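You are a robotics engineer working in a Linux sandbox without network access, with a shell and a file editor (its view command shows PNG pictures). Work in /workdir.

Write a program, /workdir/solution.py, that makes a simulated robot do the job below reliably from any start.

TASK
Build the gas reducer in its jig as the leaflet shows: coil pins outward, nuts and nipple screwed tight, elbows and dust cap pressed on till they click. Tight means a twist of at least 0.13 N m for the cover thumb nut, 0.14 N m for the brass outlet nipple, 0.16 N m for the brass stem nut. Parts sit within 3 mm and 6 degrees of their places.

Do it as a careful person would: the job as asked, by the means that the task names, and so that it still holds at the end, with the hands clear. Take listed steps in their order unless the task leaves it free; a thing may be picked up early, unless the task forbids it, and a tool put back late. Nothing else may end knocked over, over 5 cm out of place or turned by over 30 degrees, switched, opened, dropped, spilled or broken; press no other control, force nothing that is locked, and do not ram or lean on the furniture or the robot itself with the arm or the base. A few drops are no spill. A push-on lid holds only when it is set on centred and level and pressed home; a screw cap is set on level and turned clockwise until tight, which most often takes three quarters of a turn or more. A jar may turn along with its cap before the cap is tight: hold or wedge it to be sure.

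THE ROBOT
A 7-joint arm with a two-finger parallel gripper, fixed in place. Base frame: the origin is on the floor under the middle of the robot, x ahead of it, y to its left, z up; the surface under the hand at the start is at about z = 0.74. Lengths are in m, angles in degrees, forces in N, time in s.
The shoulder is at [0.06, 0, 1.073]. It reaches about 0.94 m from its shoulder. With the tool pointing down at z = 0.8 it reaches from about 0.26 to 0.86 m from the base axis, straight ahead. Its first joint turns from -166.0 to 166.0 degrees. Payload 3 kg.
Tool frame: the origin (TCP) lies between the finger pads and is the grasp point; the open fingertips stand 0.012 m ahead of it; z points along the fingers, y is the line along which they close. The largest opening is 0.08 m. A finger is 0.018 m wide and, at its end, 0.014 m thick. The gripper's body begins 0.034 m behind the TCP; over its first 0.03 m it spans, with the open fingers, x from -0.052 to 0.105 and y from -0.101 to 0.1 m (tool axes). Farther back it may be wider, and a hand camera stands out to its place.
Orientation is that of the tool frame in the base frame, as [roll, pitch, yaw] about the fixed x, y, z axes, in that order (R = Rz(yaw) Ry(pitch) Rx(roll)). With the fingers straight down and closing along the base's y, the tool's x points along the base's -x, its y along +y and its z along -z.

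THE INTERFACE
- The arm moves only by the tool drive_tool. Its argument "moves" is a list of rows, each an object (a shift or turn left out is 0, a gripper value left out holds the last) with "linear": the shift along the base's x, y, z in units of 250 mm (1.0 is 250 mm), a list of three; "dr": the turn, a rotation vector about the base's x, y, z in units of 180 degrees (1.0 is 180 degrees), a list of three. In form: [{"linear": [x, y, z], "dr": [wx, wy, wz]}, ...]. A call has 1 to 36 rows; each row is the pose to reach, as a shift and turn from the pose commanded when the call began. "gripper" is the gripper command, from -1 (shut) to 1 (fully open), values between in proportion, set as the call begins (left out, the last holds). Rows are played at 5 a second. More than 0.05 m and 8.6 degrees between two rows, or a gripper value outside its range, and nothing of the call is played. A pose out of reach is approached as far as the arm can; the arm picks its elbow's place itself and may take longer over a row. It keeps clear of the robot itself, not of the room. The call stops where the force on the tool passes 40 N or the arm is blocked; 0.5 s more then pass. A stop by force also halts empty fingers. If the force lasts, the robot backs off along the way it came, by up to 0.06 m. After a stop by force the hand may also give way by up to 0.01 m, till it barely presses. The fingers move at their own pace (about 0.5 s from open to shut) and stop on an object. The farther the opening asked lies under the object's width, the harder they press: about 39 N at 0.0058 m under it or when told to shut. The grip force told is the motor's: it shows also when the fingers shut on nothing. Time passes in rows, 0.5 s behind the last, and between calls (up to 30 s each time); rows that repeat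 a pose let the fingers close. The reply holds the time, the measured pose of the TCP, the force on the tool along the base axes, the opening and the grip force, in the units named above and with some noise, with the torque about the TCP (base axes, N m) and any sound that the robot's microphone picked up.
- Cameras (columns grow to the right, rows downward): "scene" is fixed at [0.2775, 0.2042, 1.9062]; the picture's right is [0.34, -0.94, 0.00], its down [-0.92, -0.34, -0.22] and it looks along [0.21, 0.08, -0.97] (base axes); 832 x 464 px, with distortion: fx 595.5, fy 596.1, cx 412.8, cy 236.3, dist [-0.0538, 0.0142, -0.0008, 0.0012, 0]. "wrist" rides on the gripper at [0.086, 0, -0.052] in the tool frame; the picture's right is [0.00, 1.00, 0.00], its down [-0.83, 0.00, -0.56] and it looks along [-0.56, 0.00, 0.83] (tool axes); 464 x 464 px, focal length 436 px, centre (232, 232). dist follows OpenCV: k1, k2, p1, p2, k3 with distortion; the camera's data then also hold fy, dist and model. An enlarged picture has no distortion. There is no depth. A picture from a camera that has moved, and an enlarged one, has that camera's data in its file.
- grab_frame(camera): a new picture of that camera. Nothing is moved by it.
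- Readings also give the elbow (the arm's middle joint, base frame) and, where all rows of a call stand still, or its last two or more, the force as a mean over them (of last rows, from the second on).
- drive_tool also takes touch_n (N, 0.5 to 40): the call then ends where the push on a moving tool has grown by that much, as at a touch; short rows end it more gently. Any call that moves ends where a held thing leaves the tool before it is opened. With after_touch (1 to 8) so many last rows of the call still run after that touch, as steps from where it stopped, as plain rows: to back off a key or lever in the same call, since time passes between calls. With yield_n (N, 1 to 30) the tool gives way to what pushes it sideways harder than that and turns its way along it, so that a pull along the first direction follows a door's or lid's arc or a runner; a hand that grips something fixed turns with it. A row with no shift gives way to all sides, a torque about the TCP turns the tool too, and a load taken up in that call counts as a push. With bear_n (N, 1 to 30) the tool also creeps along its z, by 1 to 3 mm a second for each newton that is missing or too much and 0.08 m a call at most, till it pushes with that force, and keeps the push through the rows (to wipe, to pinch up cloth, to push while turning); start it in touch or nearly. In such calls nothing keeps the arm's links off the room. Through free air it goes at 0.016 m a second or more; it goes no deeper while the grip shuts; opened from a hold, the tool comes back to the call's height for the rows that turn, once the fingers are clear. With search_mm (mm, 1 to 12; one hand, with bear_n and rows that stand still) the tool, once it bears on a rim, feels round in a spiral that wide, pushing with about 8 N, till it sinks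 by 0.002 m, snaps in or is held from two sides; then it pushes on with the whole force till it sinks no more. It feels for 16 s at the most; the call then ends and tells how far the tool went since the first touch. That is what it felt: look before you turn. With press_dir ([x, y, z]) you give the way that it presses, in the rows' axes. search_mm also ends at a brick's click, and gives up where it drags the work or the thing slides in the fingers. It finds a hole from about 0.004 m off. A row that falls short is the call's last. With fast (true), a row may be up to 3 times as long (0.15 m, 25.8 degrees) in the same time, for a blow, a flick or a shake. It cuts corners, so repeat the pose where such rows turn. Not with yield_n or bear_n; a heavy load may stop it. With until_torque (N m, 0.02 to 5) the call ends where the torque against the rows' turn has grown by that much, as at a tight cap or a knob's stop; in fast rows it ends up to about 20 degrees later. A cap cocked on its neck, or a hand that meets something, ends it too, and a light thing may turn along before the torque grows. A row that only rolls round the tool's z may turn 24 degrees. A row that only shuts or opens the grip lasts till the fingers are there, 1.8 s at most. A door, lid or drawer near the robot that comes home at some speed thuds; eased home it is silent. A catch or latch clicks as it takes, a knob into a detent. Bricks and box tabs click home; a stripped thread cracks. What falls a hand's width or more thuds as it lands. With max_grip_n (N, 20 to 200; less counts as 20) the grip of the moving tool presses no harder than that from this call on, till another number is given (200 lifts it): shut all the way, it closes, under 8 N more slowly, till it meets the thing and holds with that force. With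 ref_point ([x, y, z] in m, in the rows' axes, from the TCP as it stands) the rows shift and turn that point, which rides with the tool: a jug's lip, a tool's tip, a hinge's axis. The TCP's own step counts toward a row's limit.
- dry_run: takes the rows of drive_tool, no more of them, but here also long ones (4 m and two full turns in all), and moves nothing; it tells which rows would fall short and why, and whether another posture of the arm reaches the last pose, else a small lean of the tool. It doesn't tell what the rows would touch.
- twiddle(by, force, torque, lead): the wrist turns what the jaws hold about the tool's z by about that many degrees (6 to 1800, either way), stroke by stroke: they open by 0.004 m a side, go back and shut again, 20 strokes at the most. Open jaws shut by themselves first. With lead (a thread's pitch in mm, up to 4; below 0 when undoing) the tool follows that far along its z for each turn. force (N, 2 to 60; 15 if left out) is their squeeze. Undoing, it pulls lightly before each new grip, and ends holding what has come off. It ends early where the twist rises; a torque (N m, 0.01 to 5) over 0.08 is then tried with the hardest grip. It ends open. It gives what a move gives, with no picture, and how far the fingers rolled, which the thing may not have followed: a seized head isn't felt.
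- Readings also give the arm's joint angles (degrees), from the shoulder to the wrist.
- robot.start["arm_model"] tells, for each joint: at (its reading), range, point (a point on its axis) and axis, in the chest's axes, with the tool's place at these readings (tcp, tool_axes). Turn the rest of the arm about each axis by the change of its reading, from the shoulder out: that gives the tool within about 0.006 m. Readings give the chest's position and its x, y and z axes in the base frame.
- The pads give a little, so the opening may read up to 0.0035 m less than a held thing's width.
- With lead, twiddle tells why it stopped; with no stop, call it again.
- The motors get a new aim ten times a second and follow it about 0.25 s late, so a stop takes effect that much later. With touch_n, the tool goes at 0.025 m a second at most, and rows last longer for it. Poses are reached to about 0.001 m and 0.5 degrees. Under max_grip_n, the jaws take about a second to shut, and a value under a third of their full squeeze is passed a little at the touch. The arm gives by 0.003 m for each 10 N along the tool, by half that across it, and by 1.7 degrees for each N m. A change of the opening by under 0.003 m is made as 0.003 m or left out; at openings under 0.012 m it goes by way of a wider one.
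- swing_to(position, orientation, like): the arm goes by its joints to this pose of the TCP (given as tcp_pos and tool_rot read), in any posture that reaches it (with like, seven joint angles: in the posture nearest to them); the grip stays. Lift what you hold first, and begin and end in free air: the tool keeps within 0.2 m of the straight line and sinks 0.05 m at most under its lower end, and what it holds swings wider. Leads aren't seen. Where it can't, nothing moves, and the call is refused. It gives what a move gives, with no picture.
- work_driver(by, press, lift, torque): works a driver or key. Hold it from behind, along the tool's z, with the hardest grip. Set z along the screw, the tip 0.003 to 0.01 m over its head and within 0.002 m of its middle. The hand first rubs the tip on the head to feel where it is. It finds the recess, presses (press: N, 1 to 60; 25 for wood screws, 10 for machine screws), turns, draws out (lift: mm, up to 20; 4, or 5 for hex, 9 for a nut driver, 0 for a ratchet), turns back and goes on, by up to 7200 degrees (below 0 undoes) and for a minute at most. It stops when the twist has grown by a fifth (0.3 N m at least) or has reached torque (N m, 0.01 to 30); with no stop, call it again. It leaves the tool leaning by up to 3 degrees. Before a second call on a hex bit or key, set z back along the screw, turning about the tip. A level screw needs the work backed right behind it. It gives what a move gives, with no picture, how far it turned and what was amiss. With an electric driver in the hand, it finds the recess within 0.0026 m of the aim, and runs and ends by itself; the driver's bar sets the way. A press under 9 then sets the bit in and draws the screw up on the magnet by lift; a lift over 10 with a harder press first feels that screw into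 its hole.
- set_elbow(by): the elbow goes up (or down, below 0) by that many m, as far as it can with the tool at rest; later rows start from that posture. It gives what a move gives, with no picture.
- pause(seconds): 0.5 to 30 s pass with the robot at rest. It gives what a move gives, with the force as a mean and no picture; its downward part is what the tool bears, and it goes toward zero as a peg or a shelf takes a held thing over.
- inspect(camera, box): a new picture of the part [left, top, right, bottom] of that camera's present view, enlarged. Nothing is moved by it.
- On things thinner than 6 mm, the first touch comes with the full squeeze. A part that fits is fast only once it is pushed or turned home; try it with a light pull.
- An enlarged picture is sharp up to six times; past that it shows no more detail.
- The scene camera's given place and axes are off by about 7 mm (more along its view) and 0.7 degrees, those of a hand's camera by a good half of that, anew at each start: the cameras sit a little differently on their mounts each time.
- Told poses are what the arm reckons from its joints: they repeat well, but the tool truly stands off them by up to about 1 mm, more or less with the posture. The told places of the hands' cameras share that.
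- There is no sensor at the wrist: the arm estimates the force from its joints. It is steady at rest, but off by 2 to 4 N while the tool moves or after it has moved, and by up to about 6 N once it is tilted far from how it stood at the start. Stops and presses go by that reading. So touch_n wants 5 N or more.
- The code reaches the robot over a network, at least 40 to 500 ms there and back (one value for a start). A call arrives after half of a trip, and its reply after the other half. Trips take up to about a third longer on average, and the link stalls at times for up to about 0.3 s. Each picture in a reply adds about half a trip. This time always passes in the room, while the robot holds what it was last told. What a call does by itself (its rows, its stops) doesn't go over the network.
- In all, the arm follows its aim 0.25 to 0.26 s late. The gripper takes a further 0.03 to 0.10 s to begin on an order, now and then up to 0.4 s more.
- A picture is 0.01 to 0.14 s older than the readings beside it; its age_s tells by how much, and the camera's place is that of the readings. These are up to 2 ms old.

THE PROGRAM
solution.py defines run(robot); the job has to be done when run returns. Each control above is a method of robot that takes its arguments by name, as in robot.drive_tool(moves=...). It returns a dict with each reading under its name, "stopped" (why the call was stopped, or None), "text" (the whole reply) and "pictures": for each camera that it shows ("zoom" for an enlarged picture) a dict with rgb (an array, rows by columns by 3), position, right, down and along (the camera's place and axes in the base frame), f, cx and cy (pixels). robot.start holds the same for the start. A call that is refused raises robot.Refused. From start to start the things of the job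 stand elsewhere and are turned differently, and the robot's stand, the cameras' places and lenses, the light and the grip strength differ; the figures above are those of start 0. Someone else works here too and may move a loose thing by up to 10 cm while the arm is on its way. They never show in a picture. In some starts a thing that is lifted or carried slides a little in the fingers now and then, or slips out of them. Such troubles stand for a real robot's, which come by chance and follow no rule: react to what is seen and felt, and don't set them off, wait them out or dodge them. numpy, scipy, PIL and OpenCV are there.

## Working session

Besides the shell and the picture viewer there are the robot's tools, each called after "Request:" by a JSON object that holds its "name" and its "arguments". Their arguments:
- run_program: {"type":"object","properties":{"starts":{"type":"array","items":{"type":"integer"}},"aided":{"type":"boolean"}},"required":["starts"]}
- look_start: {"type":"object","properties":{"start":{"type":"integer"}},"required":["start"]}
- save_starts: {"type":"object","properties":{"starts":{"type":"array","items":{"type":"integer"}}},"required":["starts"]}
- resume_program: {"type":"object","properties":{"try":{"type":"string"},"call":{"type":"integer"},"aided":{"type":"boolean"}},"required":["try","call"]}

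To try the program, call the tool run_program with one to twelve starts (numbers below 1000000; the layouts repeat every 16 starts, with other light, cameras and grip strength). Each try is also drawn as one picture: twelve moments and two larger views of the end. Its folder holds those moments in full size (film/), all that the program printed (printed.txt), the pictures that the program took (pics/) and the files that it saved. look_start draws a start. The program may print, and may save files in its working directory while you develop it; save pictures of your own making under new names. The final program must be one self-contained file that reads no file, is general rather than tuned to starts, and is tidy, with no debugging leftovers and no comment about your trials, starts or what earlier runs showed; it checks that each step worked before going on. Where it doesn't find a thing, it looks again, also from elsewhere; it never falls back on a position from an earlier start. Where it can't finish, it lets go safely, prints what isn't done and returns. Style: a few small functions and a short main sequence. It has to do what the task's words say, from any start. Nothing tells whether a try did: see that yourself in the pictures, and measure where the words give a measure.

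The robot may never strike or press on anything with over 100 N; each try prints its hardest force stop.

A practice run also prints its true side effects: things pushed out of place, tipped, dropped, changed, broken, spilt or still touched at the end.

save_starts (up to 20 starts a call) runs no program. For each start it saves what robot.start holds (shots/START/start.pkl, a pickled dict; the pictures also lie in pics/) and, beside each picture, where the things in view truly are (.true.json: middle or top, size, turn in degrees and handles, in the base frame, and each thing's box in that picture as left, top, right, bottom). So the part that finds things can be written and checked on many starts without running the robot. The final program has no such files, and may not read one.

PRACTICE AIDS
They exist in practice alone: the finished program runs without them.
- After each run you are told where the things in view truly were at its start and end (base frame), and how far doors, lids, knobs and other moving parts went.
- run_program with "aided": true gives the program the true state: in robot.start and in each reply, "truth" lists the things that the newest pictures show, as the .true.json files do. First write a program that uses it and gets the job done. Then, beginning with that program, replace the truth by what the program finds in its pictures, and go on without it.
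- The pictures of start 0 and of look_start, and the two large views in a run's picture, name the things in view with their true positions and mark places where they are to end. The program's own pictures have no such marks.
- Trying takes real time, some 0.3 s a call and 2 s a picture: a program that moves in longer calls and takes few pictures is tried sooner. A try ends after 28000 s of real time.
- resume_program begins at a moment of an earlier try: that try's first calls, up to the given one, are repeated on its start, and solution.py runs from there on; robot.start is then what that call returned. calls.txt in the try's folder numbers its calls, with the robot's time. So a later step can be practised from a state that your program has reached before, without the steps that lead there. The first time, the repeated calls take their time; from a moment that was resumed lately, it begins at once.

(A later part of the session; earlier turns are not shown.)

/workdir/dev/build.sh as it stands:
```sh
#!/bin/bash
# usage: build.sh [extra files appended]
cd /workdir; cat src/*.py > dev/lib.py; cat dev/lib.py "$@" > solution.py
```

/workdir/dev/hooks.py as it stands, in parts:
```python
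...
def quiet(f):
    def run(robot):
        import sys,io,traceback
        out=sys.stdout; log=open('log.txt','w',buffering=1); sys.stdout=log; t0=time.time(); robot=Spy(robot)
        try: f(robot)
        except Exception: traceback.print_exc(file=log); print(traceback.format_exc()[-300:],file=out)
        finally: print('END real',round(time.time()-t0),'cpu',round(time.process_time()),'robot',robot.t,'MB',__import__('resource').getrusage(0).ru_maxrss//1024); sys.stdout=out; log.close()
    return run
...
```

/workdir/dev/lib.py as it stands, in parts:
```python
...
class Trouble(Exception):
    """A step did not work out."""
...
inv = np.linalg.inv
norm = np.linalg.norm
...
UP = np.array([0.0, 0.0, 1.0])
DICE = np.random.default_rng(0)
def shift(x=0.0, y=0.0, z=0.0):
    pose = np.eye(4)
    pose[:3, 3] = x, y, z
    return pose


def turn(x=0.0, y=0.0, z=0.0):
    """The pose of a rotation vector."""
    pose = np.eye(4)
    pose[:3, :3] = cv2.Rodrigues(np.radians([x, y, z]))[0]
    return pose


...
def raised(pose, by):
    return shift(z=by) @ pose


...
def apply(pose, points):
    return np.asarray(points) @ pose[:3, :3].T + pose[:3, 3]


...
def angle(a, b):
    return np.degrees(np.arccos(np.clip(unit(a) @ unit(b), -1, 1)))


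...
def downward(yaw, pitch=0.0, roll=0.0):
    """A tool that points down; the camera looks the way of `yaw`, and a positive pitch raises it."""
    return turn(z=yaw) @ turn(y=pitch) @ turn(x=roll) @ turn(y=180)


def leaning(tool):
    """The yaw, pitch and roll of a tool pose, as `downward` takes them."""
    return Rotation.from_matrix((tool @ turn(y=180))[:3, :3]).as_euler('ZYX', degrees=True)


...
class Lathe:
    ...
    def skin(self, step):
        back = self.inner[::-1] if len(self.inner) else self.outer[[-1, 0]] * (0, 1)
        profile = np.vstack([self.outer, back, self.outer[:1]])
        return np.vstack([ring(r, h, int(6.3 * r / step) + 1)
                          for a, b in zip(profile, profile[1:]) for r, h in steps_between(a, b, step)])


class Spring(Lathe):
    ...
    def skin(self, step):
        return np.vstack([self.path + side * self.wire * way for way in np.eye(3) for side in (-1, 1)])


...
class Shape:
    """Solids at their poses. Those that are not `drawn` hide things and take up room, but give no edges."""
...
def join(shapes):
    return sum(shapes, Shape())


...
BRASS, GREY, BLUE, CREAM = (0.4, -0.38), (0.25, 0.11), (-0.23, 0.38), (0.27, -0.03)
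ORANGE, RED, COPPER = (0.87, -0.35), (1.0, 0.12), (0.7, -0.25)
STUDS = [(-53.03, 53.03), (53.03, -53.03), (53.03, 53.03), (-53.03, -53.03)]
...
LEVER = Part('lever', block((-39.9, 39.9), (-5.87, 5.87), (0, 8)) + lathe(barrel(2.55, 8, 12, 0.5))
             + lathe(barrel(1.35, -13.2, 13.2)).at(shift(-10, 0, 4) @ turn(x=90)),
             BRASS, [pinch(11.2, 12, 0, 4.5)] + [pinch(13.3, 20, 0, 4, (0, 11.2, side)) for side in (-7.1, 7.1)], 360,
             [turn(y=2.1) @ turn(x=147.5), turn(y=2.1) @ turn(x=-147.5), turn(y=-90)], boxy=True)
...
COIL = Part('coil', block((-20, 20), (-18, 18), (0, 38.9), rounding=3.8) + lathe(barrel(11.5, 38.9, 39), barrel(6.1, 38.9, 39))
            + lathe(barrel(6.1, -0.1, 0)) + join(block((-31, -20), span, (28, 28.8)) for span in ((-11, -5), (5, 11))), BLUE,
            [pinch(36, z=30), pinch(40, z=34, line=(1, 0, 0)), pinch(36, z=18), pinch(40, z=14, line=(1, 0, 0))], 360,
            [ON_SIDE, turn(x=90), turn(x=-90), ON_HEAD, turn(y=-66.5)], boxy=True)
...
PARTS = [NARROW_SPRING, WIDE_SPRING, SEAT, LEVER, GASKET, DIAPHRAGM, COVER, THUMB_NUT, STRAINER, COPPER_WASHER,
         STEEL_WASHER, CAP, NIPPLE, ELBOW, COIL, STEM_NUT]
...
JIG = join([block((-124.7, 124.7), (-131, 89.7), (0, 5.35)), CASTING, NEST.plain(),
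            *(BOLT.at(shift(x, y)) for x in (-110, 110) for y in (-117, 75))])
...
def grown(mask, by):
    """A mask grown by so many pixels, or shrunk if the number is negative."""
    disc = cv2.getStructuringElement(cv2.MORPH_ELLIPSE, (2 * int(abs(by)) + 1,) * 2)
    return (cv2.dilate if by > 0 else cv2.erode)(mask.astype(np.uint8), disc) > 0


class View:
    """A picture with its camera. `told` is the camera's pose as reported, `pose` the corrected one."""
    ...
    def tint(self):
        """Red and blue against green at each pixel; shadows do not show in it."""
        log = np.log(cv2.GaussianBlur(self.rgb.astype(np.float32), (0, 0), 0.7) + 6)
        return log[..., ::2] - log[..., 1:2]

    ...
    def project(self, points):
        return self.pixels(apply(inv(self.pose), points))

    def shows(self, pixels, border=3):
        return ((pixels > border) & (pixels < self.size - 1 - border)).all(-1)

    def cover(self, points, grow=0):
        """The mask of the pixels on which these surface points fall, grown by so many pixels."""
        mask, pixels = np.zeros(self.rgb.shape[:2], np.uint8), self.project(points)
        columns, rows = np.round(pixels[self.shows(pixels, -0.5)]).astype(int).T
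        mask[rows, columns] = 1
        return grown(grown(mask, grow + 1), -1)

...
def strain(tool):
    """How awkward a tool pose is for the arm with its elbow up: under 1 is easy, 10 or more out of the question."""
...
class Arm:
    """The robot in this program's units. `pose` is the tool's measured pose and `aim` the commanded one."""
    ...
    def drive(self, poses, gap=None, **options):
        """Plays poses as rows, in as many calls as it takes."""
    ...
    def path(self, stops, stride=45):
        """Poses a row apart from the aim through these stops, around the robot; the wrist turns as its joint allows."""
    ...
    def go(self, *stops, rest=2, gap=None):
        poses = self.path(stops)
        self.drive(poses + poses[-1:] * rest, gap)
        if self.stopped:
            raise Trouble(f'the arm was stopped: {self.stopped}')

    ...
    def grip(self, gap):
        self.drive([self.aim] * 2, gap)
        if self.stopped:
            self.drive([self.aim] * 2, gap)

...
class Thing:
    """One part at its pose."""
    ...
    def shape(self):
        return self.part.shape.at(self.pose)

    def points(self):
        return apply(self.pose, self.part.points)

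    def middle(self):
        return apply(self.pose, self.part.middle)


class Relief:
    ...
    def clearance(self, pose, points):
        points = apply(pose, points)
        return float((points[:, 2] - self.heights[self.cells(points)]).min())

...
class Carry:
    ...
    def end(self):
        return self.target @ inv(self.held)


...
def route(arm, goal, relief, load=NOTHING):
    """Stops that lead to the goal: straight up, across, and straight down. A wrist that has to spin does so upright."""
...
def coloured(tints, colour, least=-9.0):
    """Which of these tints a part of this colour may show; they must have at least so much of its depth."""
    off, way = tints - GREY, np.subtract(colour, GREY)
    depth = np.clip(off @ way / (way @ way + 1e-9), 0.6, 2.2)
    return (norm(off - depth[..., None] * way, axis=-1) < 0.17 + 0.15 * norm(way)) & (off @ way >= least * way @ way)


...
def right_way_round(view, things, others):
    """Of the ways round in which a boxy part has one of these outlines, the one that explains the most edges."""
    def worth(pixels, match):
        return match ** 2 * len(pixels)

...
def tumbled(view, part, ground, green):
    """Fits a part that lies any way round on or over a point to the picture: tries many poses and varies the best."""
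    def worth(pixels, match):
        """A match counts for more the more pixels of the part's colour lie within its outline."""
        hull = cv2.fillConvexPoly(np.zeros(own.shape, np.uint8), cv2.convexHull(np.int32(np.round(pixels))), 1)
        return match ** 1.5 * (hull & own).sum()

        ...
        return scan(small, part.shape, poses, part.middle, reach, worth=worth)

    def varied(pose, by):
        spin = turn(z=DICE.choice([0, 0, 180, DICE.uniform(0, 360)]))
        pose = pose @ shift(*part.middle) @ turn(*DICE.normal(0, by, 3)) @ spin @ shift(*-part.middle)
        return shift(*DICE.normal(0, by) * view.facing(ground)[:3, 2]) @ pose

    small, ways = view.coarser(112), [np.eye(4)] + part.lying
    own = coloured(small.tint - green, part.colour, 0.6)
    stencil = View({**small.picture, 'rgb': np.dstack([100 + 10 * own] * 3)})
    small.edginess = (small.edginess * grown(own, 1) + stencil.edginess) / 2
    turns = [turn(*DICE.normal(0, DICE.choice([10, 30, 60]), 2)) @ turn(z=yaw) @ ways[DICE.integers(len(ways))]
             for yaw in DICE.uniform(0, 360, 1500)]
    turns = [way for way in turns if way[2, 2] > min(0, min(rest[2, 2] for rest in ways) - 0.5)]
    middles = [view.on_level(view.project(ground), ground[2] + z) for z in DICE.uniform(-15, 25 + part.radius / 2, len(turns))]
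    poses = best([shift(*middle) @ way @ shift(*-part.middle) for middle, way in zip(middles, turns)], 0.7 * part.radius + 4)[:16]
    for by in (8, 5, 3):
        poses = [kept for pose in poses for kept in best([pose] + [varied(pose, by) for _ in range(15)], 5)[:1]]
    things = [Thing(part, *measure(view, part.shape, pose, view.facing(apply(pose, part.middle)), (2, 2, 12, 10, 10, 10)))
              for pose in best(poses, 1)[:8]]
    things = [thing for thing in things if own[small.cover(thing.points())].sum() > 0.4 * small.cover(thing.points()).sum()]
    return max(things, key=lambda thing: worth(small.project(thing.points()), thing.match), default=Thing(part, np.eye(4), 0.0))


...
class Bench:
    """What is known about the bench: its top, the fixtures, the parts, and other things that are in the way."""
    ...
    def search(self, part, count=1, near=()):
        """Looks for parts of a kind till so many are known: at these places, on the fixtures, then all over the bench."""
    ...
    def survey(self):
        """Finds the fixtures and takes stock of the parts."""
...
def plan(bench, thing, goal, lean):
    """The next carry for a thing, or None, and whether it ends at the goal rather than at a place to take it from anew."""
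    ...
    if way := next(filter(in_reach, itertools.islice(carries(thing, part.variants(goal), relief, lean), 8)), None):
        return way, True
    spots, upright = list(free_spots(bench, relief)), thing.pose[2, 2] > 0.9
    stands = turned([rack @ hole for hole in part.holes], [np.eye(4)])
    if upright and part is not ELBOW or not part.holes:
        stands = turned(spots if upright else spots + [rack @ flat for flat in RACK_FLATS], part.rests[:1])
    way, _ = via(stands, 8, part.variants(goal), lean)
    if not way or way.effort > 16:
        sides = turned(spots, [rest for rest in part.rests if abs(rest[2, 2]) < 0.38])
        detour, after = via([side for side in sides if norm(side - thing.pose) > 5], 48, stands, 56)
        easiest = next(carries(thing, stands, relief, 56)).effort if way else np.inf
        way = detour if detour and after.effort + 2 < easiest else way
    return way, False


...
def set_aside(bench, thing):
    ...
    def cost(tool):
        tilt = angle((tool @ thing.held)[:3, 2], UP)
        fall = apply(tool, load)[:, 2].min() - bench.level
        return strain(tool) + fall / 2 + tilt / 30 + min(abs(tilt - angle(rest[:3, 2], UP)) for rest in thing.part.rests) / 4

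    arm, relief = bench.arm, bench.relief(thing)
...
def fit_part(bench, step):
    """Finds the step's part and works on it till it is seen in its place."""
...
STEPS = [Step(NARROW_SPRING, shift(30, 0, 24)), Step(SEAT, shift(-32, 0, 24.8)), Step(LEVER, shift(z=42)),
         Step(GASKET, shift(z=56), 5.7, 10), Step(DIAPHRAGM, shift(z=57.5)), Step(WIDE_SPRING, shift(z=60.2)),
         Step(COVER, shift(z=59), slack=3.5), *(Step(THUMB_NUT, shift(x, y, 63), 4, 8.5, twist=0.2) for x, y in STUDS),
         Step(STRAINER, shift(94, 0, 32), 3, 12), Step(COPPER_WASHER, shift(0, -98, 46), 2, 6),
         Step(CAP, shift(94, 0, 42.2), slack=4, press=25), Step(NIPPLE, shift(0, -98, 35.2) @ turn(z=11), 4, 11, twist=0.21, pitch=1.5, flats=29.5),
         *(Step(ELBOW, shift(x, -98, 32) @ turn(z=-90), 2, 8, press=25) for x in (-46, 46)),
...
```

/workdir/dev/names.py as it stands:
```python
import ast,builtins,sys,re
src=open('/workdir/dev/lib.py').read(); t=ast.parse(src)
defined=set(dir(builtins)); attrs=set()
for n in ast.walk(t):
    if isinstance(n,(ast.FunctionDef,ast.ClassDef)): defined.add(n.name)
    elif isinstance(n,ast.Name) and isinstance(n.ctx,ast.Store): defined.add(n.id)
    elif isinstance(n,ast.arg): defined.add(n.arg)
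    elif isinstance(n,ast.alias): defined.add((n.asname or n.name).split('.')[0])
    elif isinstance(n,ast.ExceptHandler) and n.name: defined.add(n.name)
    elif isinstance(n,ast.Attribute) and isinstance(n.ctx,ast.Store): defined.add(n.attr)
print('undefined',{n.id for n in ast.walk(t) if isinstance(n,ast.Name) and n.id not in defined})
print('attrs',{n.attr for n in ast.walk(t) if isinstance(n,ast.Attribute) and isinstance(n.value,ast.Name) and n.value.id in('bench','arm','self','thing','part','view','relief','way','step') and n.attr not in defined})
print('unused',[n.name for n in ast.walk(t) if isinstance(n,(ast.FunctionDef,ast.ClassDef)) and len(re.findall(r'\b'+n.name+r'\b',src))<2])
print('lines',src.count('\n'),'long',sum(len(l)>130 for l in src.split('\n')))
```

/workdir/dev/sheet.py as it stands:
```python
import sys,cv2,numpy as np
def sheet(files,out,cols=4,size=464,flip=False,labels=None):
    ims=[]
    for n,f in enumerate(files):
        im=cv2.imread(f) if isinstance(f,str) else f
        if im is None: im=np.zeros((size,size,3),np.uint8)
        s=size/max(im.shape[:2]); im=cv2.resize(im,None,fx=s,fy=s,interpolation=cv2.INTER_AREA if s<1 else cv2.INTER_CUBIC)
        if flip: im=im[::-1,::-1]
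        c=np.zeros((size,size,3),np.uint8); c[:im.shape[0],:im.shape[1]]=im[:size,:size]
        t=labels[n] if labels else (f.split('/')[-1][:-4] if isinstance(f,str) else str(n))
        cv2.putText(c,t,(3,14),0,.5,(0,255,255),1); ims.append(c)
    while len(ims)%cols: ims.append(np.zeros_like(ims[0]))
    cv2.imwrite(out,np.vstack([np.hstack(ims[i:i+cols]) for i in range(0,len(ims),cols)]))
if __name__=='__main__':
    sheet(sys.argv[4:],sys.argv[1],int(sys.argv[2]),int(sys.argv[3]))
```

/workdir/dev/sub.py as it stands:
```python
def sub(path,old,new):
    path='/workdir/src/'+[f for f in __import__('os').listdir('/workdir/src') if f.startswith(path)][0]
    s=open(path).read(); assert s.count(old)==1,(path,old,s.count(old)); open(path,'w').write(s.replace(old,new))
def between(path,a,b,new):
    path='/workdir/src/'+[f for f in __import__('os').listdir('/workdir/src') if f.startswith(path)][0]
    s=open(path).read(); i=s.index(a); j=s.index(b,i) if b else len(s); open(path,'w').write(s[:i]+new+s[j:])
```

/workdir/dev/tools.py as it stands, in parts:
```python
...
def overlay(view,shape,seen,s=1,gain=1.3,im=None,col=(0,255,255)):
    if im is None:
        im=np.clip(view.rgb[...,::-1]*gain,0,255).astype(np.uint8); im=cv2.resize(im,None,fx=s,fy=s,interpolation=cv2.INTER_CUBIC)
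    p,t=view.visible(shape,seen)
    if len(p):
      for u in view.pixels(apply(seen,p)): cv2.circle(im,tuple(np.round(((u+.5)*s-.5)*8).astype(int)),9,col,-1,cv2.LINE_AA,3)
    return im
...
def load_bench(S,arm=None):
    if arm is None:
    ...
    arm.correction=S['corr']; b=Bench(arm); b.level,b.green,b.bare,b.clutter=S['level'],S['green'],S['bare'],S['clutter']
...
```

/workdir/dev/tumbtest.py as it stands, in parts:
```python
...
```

View /tmp/s.png

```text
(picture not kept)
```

```bash
cd /workdir; python3 - <<'E'
import sys; sys.path.insert(0,'dev')
from sub import *
sub('h','if abs(rest[2, 2]) < 0.9])','if abs(rest[2, 2]) < 0.38])')
E
bash dev/build.sh; cat > dev/flipplan.py <<'E'
import sys,time; sys.path.insert(0,'/workdir/dev')
from tools import *
r='runs/024_start67'; S=pickle.load(open(r+'/survey.pkl','rb'))['state']
b=load_bench(S); b.things=[t for t in b.things if t.part not in (LEVER,COIL)]
step=STEPS[int(sys.argv[1])]; part=step.part
goal=raised(b.fixtures[JIG]@step.place,step.stop)
for ri in map(int,sys.argv[2].split(',')):
 for yaw in range(0,360,60):
  for spot in ((711,-66),(450,170)):
    t=Thing(part,shift(*spot,b.level)@turn(z=yaw)@part.rests[ri]); b.things.append(t); out=[]; t0=time.time()
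    for k in range(5):
        way,final=plan(b,t,goal,3 if step.fast else 25)
        if not way: out.append('NO WAY'); break
        out.append('w%.0f e%.0f t%.0f %.0f>%.0f'%(way.width,way.effort,angle(way.target[:3,2],UP),leaning(way.tool)[1],leaning(way.end())[1]))
        t.pose=way.target
        if final: break
    print(ri,yaw,' | '.join(out),round(time.time()-t0)); b.things.pop()
E
timeout 280 python3 dev/flipplan.py 2 1 & timeout 280 python3 dev/flipplan.py 17 4,5 > /tmp/o.txt; wait; cat /tmp/o.txt
```

```text
1 0 NO WAY 0
1 0 w13 e15 t90 50>-42 | w11 e12 t0 44>-46 | w11 e2 t0 -0>-0 5
1 60 w13 e15 t90 44>-48 | w11 e12 t0 44>-46 | w11 e2 t0 -0>-0 5
1 60 w13 e15 t90 50>-42 | w11 e12 t0 44>-46 | w11 e2 t0 -0>-0 5
1 120 w13 e18 t90 44>-48 | w11 e12 t0 50>-40 | w11 e2 t0 -0>-0 6
1 120 w13 e16 t90 50>-42 | w11 e12 t0 50>-40 | w11 e2 t0 -0>-0 6
1 180 NO WAY 0
1 180 NO WAY 0
1 240 w13 e17 t90 44>-48 | w11 e12 t0 50>-40 | w11 e2 t0 -0>-0 6
1 240 NO WAY 0
1 300 w13 e24 t90 44>-48 | w11 e12 t0 44>-46 | w11 e2 t0 -0>-0 3
1 300 w13 e16 t90 50>-42 | w11 e12 t0 44>-46 | w11 e2 t0 -0>-0 6
4 0 w40 e15 t90 -36>54 | w40 e17 t0 -36>54 | w36 e1 t0 0>-0 10
4 0 w36 e11 t90 50>-40 | w36 e9 t0 50>-40 | w36 e1 t0 -0>-0 2
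4 60 w36 e11 t90 50>-40 | w36 e9 t0 50>-40 | w36 e1 t0 -0>-0 4
4 60 w36 e10 t90 50>-40 | w36 e9 t0 50>-40 | w36 e1 t0 -0>-0 4
4 120 w36 e15 t90 50>-40 | w36 e9 t0 50>-40 | w36 e1 t0 -0>-0 2
4 120 w36 e11 t90 50>-40 | w36 e9 t0 50>-40 | w36 e1 t0 -0>-0 4
4 180 w36 e15 t90 -36>54 | w36 e9 t0 -36>54 | w36 e0 t0 -0>-0 4
4 180 w40 e16 t90 50>-40 | w40 e18 t0 44>-46 | w36 e1 t0 -0>-0 10
4 240 w36 e11 t90 -36>54 | w36 e9 t0 -36>54 | w36 e0 t0 -0>-0 2
4 240 w40 e16 t90 -36>54 | w40 e17 t0 -36>54 | w36 e1 t0 -0>-0 8
4 300 w36 e11 t90 -36>54 | w36 e9 t0 -36>54 | w36 e0 t0 -0>-0 2
4 300 w36 e11 t90 50>-40 | w36 e9 t0 50>-40 | w36 e1 t0 -0>-0 3
5 0 w36 e7 t0 -12>54 | w36 e0 t0 -0>-0 1
5 0 w36 e7 t0 -12>54 | w36 e0 t0 -0>-0 1
5 60 w36 e8 t0 44>-23 0
5 60 NO WAY 0
5 120 w36 e9 t0 44>-23 0
5 120 w36 e7 t0 50>-17 0
5 180 w36 e7 t0 12>-54 | w36 e0 t0 -0>-0 1
5 180 w36 e7 t0 50>-17 0
5 240 w36 e7 t0 44>-23 0
5 240 w36 e7 t0 50>-17 0
5 300 w36 e9 t0 44>-23 0
5 300 w36 e7 t0 50>-17 0
```

```bash
cd /workdir; python3 - <<'E'
import sys; sys.path.insert(0,'dev')
from sub import *
sub('h','''        return strain(tool) + fall / 2 + tilt / 30 + min(abs(tilt - angle(rest[:3, 2], UP)) for rest in thing.part.rests) / 4
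''','''        unrest = min(abs(tilt - angle(rest[:3, 2], UP)) for rest in thing.part.rests)
        return strain(tool) + fall / 2 + tilt / 30 + unrest / 4 + DICE.uniform(0, 0.5)
''')
E
bash dev/build.sh; cat > /tmp/t.py <<'E'
import sys,time; sys.path.insert(0,'/workdir/dev')
from tools import *
from multiprocessing import Pool
def one_(f):
    d=pickle.load(open(f,'rb')); v=View(d['pic'],d['corr']); part=next(p for p in PARTS if p.name==d['part'])
    t=tumbled(v,part,d['ground'],d['green']); t=right_way_round(v,[t],Shape()) if t.match else t
    return overlay(v,part.shape,inv(v.pose)@t.pose),'%s %.2f (%.2f) t%.0f z%.0f'%(f[14:],t.match,d['got'][1],angle(t.pose[:3,2],UP),t.middle()[2])
F=['runs/024_start68/tumb%d.pkl'%n for n in (31,32,33,35,37,127,128)]+['runs/024_start67/tumb%d.pkl'%n for n in (61,62,128,129,143)]
with Pool(2) as p: R=p.map(one_,F,1)
ims=[r[0] for r in R]+['runs/024_start68/m%03d.jpg'%n for n in (24,25,26,30)]+['runs/024_start67/m%03d.jpg'%n for n in (115,119)]
sheet(ims,'/tmp/s.png',6,300,labels=[r[1] for r in R]+['']*6)
E
time python3 /tmp/t.py
```

```text
real	1m17.762s
user	2m33.263s
sys	0m0.140s
```

View /tmp/s.png

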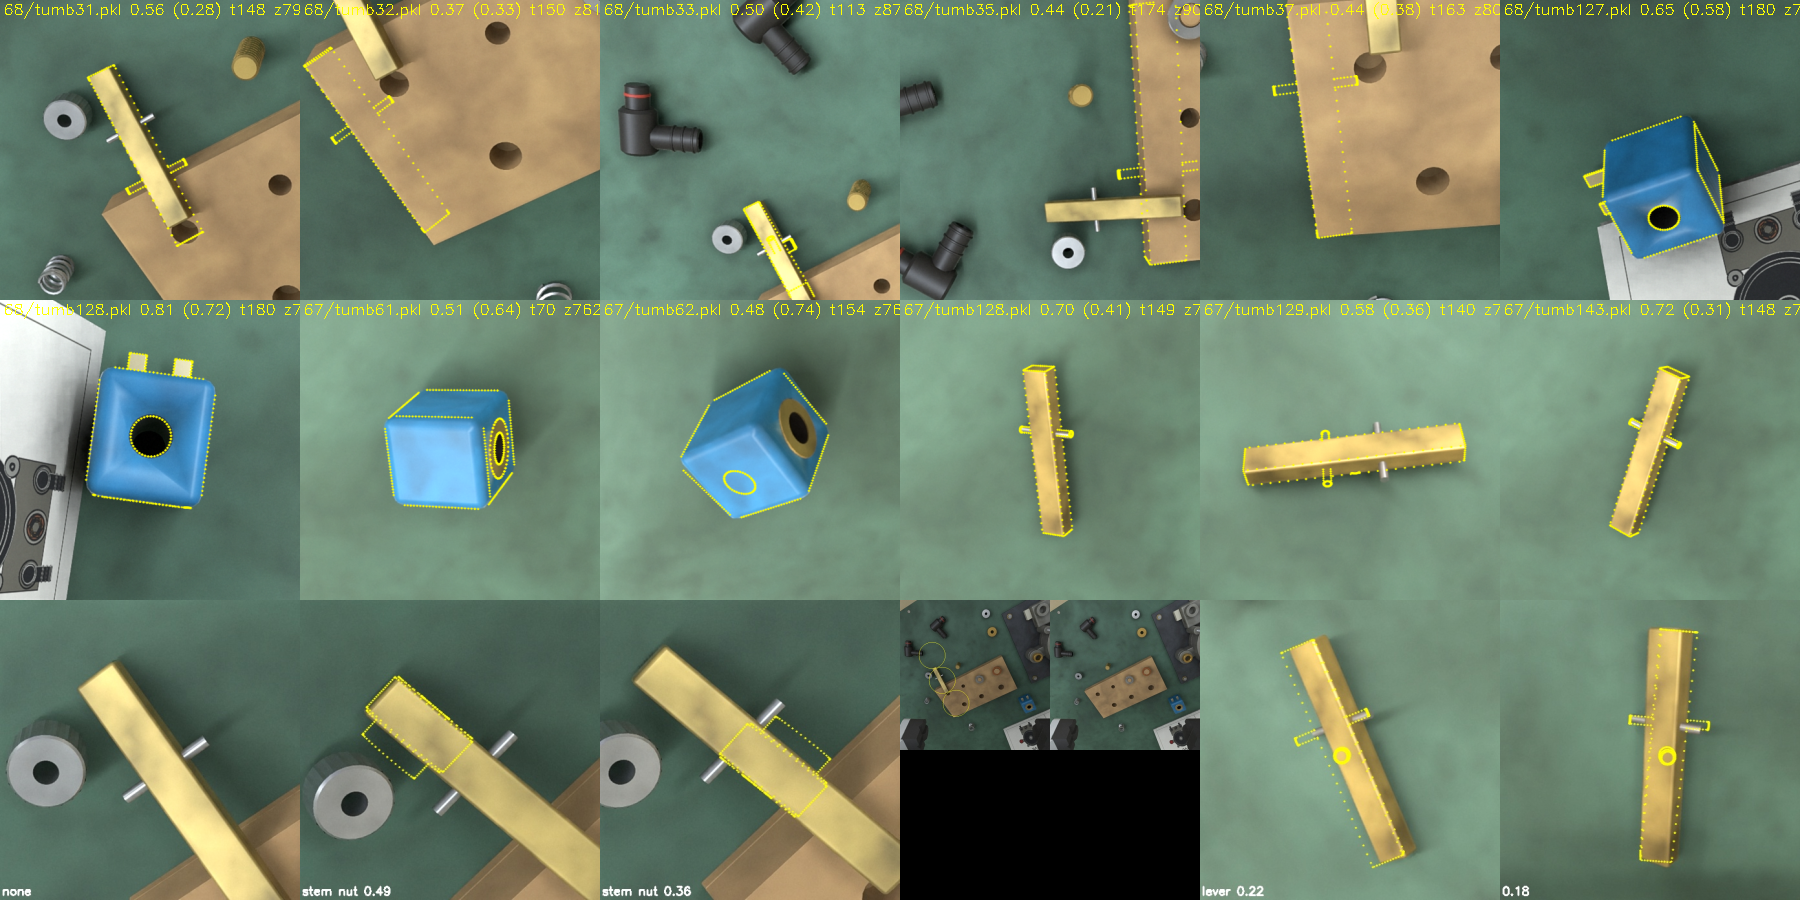

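```bash
cd /workdir; cat dev/tumbs.py; cat > /tmp/t.py <<'E'
import sys,time; sys.path.insert(0,'/workdir/dev')
from tools import *
for r in sorted(glob.glob('runs/02[34]*')):
    try: d=pickle.load(open(r+'/survey.pkl','rb'))
    except: continue
    S=d['state']; b=load_bench(S); rack=S['fix']['RACK']; out=[]
    pts=apply(rack,np.array([(x,y,20) for x in range(-100,101,5) for y in (-48,0,48)],float))
    T=[]
    for p in d['views'][-14:]:
        v=View(p,S['corr']); px=v.project(pts); ok=v.shows(px,30)&(px[:,1]<350)
        if ok.sum()>40: c,rr=np.round(px[ok]).astype(int).T; T.append(np.median(v.tint[rr,c],0)-S['green'])
    for name in ('lever','valve seat','nipple','stem nut','strainer','copper washer'):
        for x in d['recs']:
            if x['got'] and x['got'][0]==name:
                v=View(x['pic'],S['corr']); part=next(p for p in PARTS if p.name==name); m=grown(v.cover(apply(x['got'][1],part.shape.skin(.2))),-6)
                out.append(np.median(v.tint[m],0)-S['green'])
    print(r[-2:],'wood',np.median(T,0) if T else None,*out)
E
python3 /tmp/t.py
```

```text
import sys,glob,re,pickle; sys.path.insert(0,'/workdir/dev')
from tools import *
def cases():
    for f in sorted(glob.glob('runs/02[0-9]_start*/tumb*.pkl'),key=lambda f:(f.split('/')[1],int(re.search(r'tumb(\d+)',f).group(1)))):
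        d=pickle.load(open(f,'rb')); d['file']=f; d['tag']=f[6:8]+'_'+f.split('/')[1][9:]+'_'+re.search(r'tumb(\d+)',f).group(1); yield d
if __name__=='__main__':
    import collections; c=collections.defaultdict(list)
    for d in cases(): c[d['tag'][:5],d['part']].append('%s:%.2f'%(d['tag'].split('_')[2],d['got'][1]))
    for k,v in c.items(): print(k,' '.join(v[:9]))
22 wood [ 0.44 -0.17] [ 0.36 -0.29] [ 0.43 -0.43] [ 0.46 -0.51] [ 0.39 -0.4 ] [ 0.38 -0.41]
24 wood [ 0.45 -0.17] [ 0.36 -0.27] [ 0.47 -0.5 ] [ 0.45 -0.48] [ 0.36 -0.33] [ 0.41 -0.35]
30 wood [ 0.43 -0.17] [ 0.35 -0.26] [ 0.28 -0.24] [ 0.47 -0.5 ] [ 0.44 -0.47] [ 0.38 -0.37]
48 wood [ 0.45 -0.17] [ 0.37 -0.28] [ 0.47 -0.48] [ 0.47 -0.51] [ 0.48 -0.53] [ 0.42 -0.4 ]
49 wood [ 0.44 -0.16] [ 0.37 -0.29] [ 0.42 -0.43] [ 0.46 -0.49] [ 0.3 -0.3] [ 0.4  -0.37]
51 wood [ 0.43 -0.17] [ 0.36 -0.29] [ 0.47 -0.52] [ 0.46 -0.5 ] [ 0.38 -0.36] [ 0.38 -0.32]
52 wood [ 0.44 -0.17] [ 0.37 -0.32] [ 0.44 -0.48] [ 0.46 -0.51] [ 0.4  -0.39] [ 0.39 -0.36]
54 wood [ 0.44 -0.18] [ 0.36 -0.3 ] [ 0.43 -0.46] [ 0.47 -0.54] [ 0.39 -0.42] [ 0.39 -0.44]
55 wood [ 0.44 -0.17] [ 0.39 -0.34] [ 0.43 -0.45] [ 0.42 -0.49] [ 0.25 -0.19] [ 0.38 -0.32]
57 wood [ 0.44 -0.17] [ 0.38 -0.33] [ 0.48 -0.5 ] [ 0.44 -0.49] [ 0.44 -0.45] [ 0.39 -0.35]
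58 wood [ 0.45 -0.18] [ 0.4  -0.35] [ 0.47 -0.5 ] [ 0.44 -0.51] [ 0.42 -0.42] [ 0.4  -0.38]
60 wood [ 0.44 -0.17] [ 0.36 -0.29] [ 0.42 -0.43] [ 0.43 -0.5 ] [ 0.4  -0.41] [ 0.39 -0.43]
64 wood [ 0.44 -0.16] [ 0.36 -0.28] [ 0.45 -0.46] [ 0.46 -0.5 ] [ 0.47 -0.52] [ 0.41 -0.39]
65 wood [ 0.44 -0.17] [ 0.36 -0.3 ] [ 0.42 -0.43] [ 0.46 -0.5 ] [ 0.28 -0.21] [ 0.4  -0.37]
66 wood [ 0.44 -0.16] [ 0.39 -0.33] [ 0.37 -0.34] [ 0.47 -0.53] [ 0.43 -0.43] [ 0.39 -0.35]
67 wood [ 0.44 -0.18] [ 0.37 -0.29] [ 0.48 -0.53] [ 0.48 -0.51] [ 0.29 -0.3 ] [ 0.4  -0.34]
68 wood [ 0.45 -0.17] [ 0.38 -0.31] [ 0.44 -0.47] [ 0.46 -0.51] [ 0.41 -0.39] [ 0.39 -0.35]
69 wood [ 0.44 -0.17] [ 0.36 -0.27] [ 0.46 -0.5 ] [ 0.45 -0.48] [ 0.46 -0.49] [ 0.39 -0.38]
70 wood [ 0.44 -0.17] [ 0.36 -0.3 ] [ 0.42 -0.44] [ 0.47 -0.52] [ 0.4  -0.41] [ 0.38 -0.42]
71 wood [ 0.43 -0.17] [ 0.39 -0.34] [ 0.42 -0.44] [ 0.43 -0.48] [ 0.26 -0.15] [ 0.38 -0.32]
74 wood [ 0.45 -0.18] [ 0.4  -0.35] [ 0.47 -0.51] [ 0.45 -0.52] [ 0.42 -0.43] [ 0.4  -0.39]
77 wood [ 0.44 -0.17] [ 0.37 -0.31] [ 0.48 -0.52] [ 0.44 -0.49] [ 0.45 -0.48] [ 0.4  -0.36]
```

```bash
cd /workdir; python3 - <<'E'
import sys; sys.path.insert(0,'dev')
from sub import *
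sub('c','ORANGE, RED, COPPER = (0.87, -0.35), (1.0, 0.12), (0.7, -0.25)','ORANGE, RED, COPPER, WOOD = (0.87, -0.35), (1.0, 0.12), (0.7, -0.25), (0.44, -0.17)')
sub('g','''    own = coloured(small.tint - green, part.colour, 0.6)
''','''    own = coloured(small.tint - green, part.colour, 0.6) & (norm(small.tint - green - WOOD, axis=2) > 0.08)
''')
E
bash dev/build.sh; python3 dev/tumbs.py | grep -v 'coil\|gasket\|thumb\|spring\|elbow\|cover\|steel\|cap'
```

```text
('20_11', 'valve seat') 111:0.74 112:0.19 113:0.39
('21_30', 'stem nut') 149:0.21 150:0.70 151:0.68 158:0.19 159:0.31 161:0.36 162:0.54 163:0.33 171:0.21
('22_32', 'lever') 52:0.21 53:0.25 54:0.21 59:0.23 60:0.23 61:0.19
('22_33', 'copper washer') 32:0.25 34:0.85 35:0.87 36:0.09
('22_33', 'nipple') 62:0.49 63:0.30 64:0.18 70:0.48 71:0.29 72:0.17 78:0.49 79:0.35 80:0.26
('22_35', 'valve seat') 37:0.58 38:0.23 39:0.32 44:0.58 45:0.37 46:0.43 51:0.60 52:0.37 53:0.39
('22_35', 'diaphragm') 162:0.09 163:0.12 164:0.12 165:0.11 166:0.09 192:0.10 193:0.14 194:0.16 195:0.09
('22_36', 'copper washer') 43:0.14 44:0.14 45:0.15 46:0.22 48:0.83 49:0.83 50:0.23 51:0.05
('22_39', 'lever') 118:0.28 120:0.24 121:0.24 122:0.22 129:0.24 131:0.20 132:0.24 133:0.23
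('22_40', 'copper washer') 44:0.29 46:0.88 47:0.34 48:0.23 52:0.28 54:0.87 55:0.22 56:0.34 60:0.35
('22_42', 'valve seat') 39:0.61 40:0.26 41:0.18
('22_42', 'lever') 59:0.53 61:0.73 62:0.51
('22_45', 'valve seat') 37:0.75 38:0.34 39:0.29 44:0.51 45:0.27 46:0.53 52:0.50 53:0.25 54:0.52
('22_47', 'strainer') 26:0.52 27:0.16 28:0.38
('22_47', 'copper washer') 43:0.11 44:0.32 46:0.16 47:0.26 48:0.39 49:0.12 62:0.11 63:0.10 64:0.06
('23_48', 'diaphragm') 108:0.69 109:0.11 110:0.08 111:0.72 112:0.66
('23_51', 'valve seat') 38:0.00 41:0.37 42:0.40 43:0.33 45:0.61 52:0.36 53:0.40 54:0.28 56:0.69
('23_51', 'lever') 102:0.60 104:0.26 105:0.33 106:0.79 108:0.18 110:0.57
('23_52', 'copper washer') 41:0.00 43:0.22 45:0.76 46:0.63 47:0.41 48:0.85 55:0.22 57:0.86 58:0.87
('23_52', 'nipple') 107:0.50 108:0.52 109:0.24 111:0.48 112:0.53
('23_54', 'diaphragm') 66:0.66 67:0.00 68:0.10 69:0.00 70:0.70 71:0.69
('23_55', 'strainer') 30:0.63 31:0.30 32:0.30 33:0.79
('23_55', 'copper washer') 47:0.00 49:0.84 50:0.85 51:0.49 52:0.79 60:0.00 62:0.00 63:0.00 64:0.75
('23_57', 'diaphragm') 101:0.00 102:0.00 103:0.00 106:0.50 107:0.27 108:0.31 109:0.40 110:0.42
('23_58', 'copper washer') 44:0.00 46:0.33 48:0.89 49:0.85 50:0.75 51:0.87 56:0.00 57:0.00 58:0.00
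('24_64', 'diaphragm') 62:0.69 63:0.00 64:0.51 65:0.43 66:0.29 68:0.39 80:0.72 81:0.00 82:0.64
('24_65', 'copper washer') 27:0.00 29:0.00 31:0.85 32:0.84 33:0.87 34:0.83
('24_66', 'lever') 48:0.34 49:0.38 50:0.41 54:0.34 55:0.26 56:0.00 57:0.31 58:0.00 60:0.37
('24_67', 'lever') 128:0.41 129:0.36 143:0.31 144:0.37 157:0.29 158:0.48 175:0.46 176:0.28 189:0.40
('24_68', 'lever') 31:0.28 32:0.33 33:0.42 35:0.21 37:0.38 39:0.21 46:0.29 47:0.21 48:0.43
('24_68', 'copper washer') 86:0.14 87:0.19 88:0.17 89:0.24 91:0.88 92:0.87 93:0.91 94:0.86 98:0.16
('24_69', 'copper washer') 29:0.28 31:0.75 32:0.78 33:0.76 34:0.85 38:0.00 39:0.00 40:0.00 43:0.00
('24_70', 'lever') 28:0.45 29:0.28 30:0.22 32:0.42
('24_70', 'copper washer') 82:0.76 83:0.47 84:0.75 85:0.43 87:0.00 88:0.00 89:0.44
('24_71', 'copper washer') 29:0.72 30:0.71 31:0.71 32:0.72 34:0.77
('24_74', 'lever') 60:0.44 61:0.49 62:0.00 63:0.36 65:0.45
('24_74', 'copper washer') 146:0.00 148:0.78 149:0.77 150:0.76 151:0.21 152:0.53 153:0.00 154:0.71
('24_77', 'copper washer') 27:0.00 29:0.26 31:0.75 32:0.74 33:0.75 34:0.82 40:0.00 42:0.12 43:0.25
```

```bash
cd /workdir; time python3 dev/tumbtest.py "68_31 68_33 68_46 68_48 32_52 39_118 42_59 42_61 51_102 51_106 70_28 70_32 11_111 30_150 30_162 33_62 35_37 45_37 47_26 52_107 55_30 51_45 33_34 58_48"
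```

```text
real	1m27.224s
user	2m49.117s
sys	0m0.476s
```

View /tmp/s.png

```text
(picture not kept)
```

```bash
cd /workdir; python3 - <<'E'
import sys; sys.path.insert(0,'dev')
from sub import *
sub('g','''    return max(things, key=lambda thing: worth(small.project(thing.points()), thing.match), default=Thing(part, np.eye(4), 0.0))
''','''    things.sort(key=lambda thing: -worth(small.project(thing.points()), thing.match))
    return right_way_round(view, things[:2], Shape()) if things else Thing(part, np.eye(4), 0.0)
''')
E
bash dev/build.sh; time python3 dev/tumbtest.py "68_31 68_46 32_52 42_59 51_102 70_28 70_32 67_128 67_129 67_61 67_62 68_127"
```

```text
real	1m25.821s
user	2m45.168s
sys	0m0.752s
```

View /tmp/s.png

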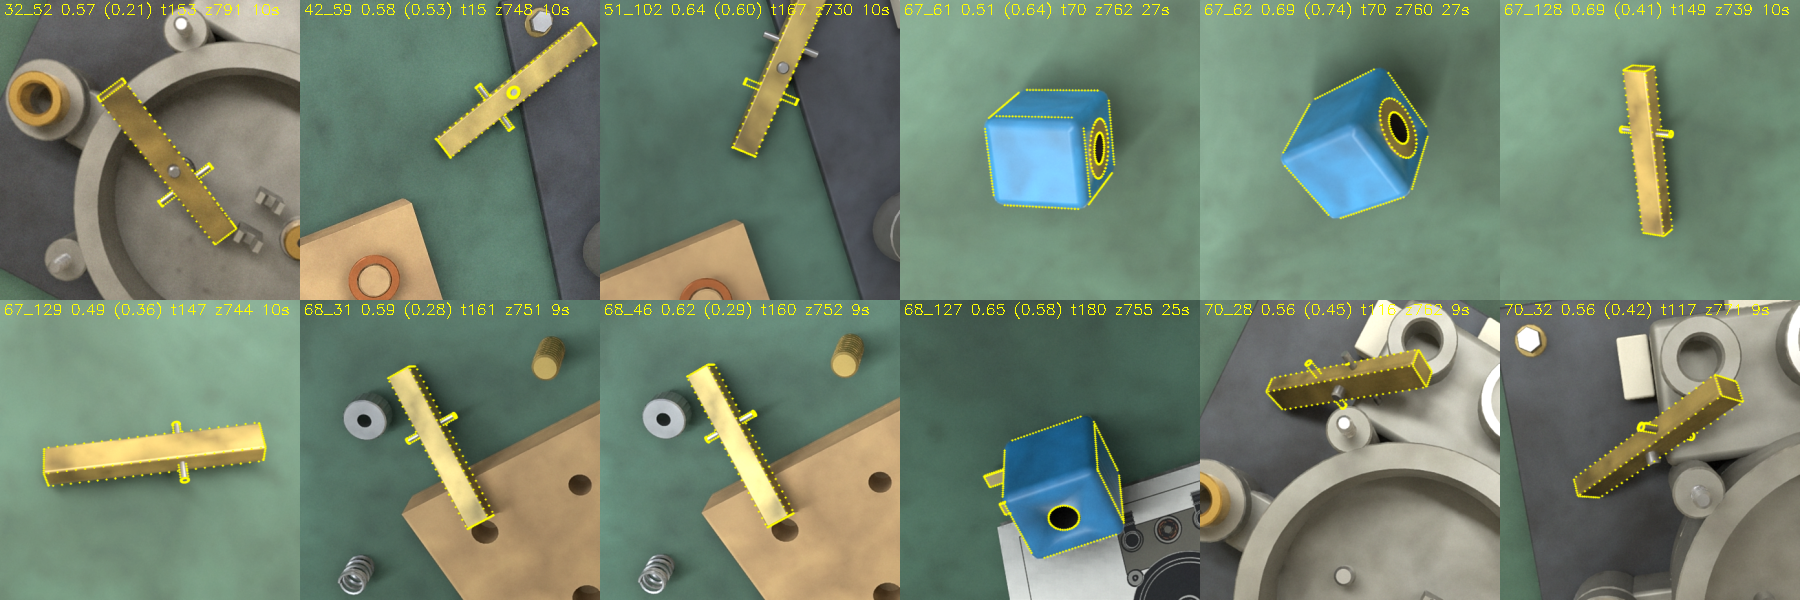

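```bash
cd /workdir; cat > dev/exp25.py <<'E'
import os,re
def number():
    m=re.search(r'start(\d+)',os.getcwd()); return int(m.group(1)) if m else -1
DROPS=[0]; RNG=np.random.default_rng(number()+5)
_bring=bring
def bring(bench,thing,way,slack):
    if DROPS[0]<=0: return _bring(bench,thing,way,slack)
    DROPS[0]-=1; arm=bench.arm
    relief, body = bench.relief(thing), thing.part.points
    poses=arm.path(route(arm,raised(way.end(),8-relief.clearance(way.target,body)),relief,apply(thing.held,body)),25)
    z0=arm.pose[2,3]; k=int(RNG.integers(3,min(9,max(4,len(poses)-3))))
    arm.drive(poses[:k])
    if arm.pose[2,3]-z0>45:
        y,p,r=leaning(arm.aim)
        arm.go(shift(*arm.aim[:3,3])@downward(y,p+RNG.uniform(-25,25),r+RNG.choice([-14,14])))
    print('DROP',thing.part.name,'at',arm.pose[:3,3].round(),'in jig',apply(inv(bench.fixtures[JIG]),arm.pose[:3,3]).round())
    arm.grip(80)
    raise Trouble('injected slip')
def run(robot):
    bench=Bench(Arm(robot)); bench.survey()
    for step in STEPS:
        DROPS[0]=int(step.part in (LEVER,COIL))
        try: fit_part(bench,step); print('DONE',step.part.name,robot.t)
        except Trouble as t:
            print('FAILED',step.part.name,t)
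            bench.arm.go(raised(bench.arm.aim,80),gap=80)
    bench.arm.go(raised(bench.arm.aim,80),gap=80)
run=quiet(run)
E
bash dev/build.sh dev/hooks.py dev/exp25.py; python3 dev/names.py; python3 -c "import solution"
```

```text
undefined set()
attrs set()
unused ['run', '__add__', '__post_init__']
lines 1708 long 10
```

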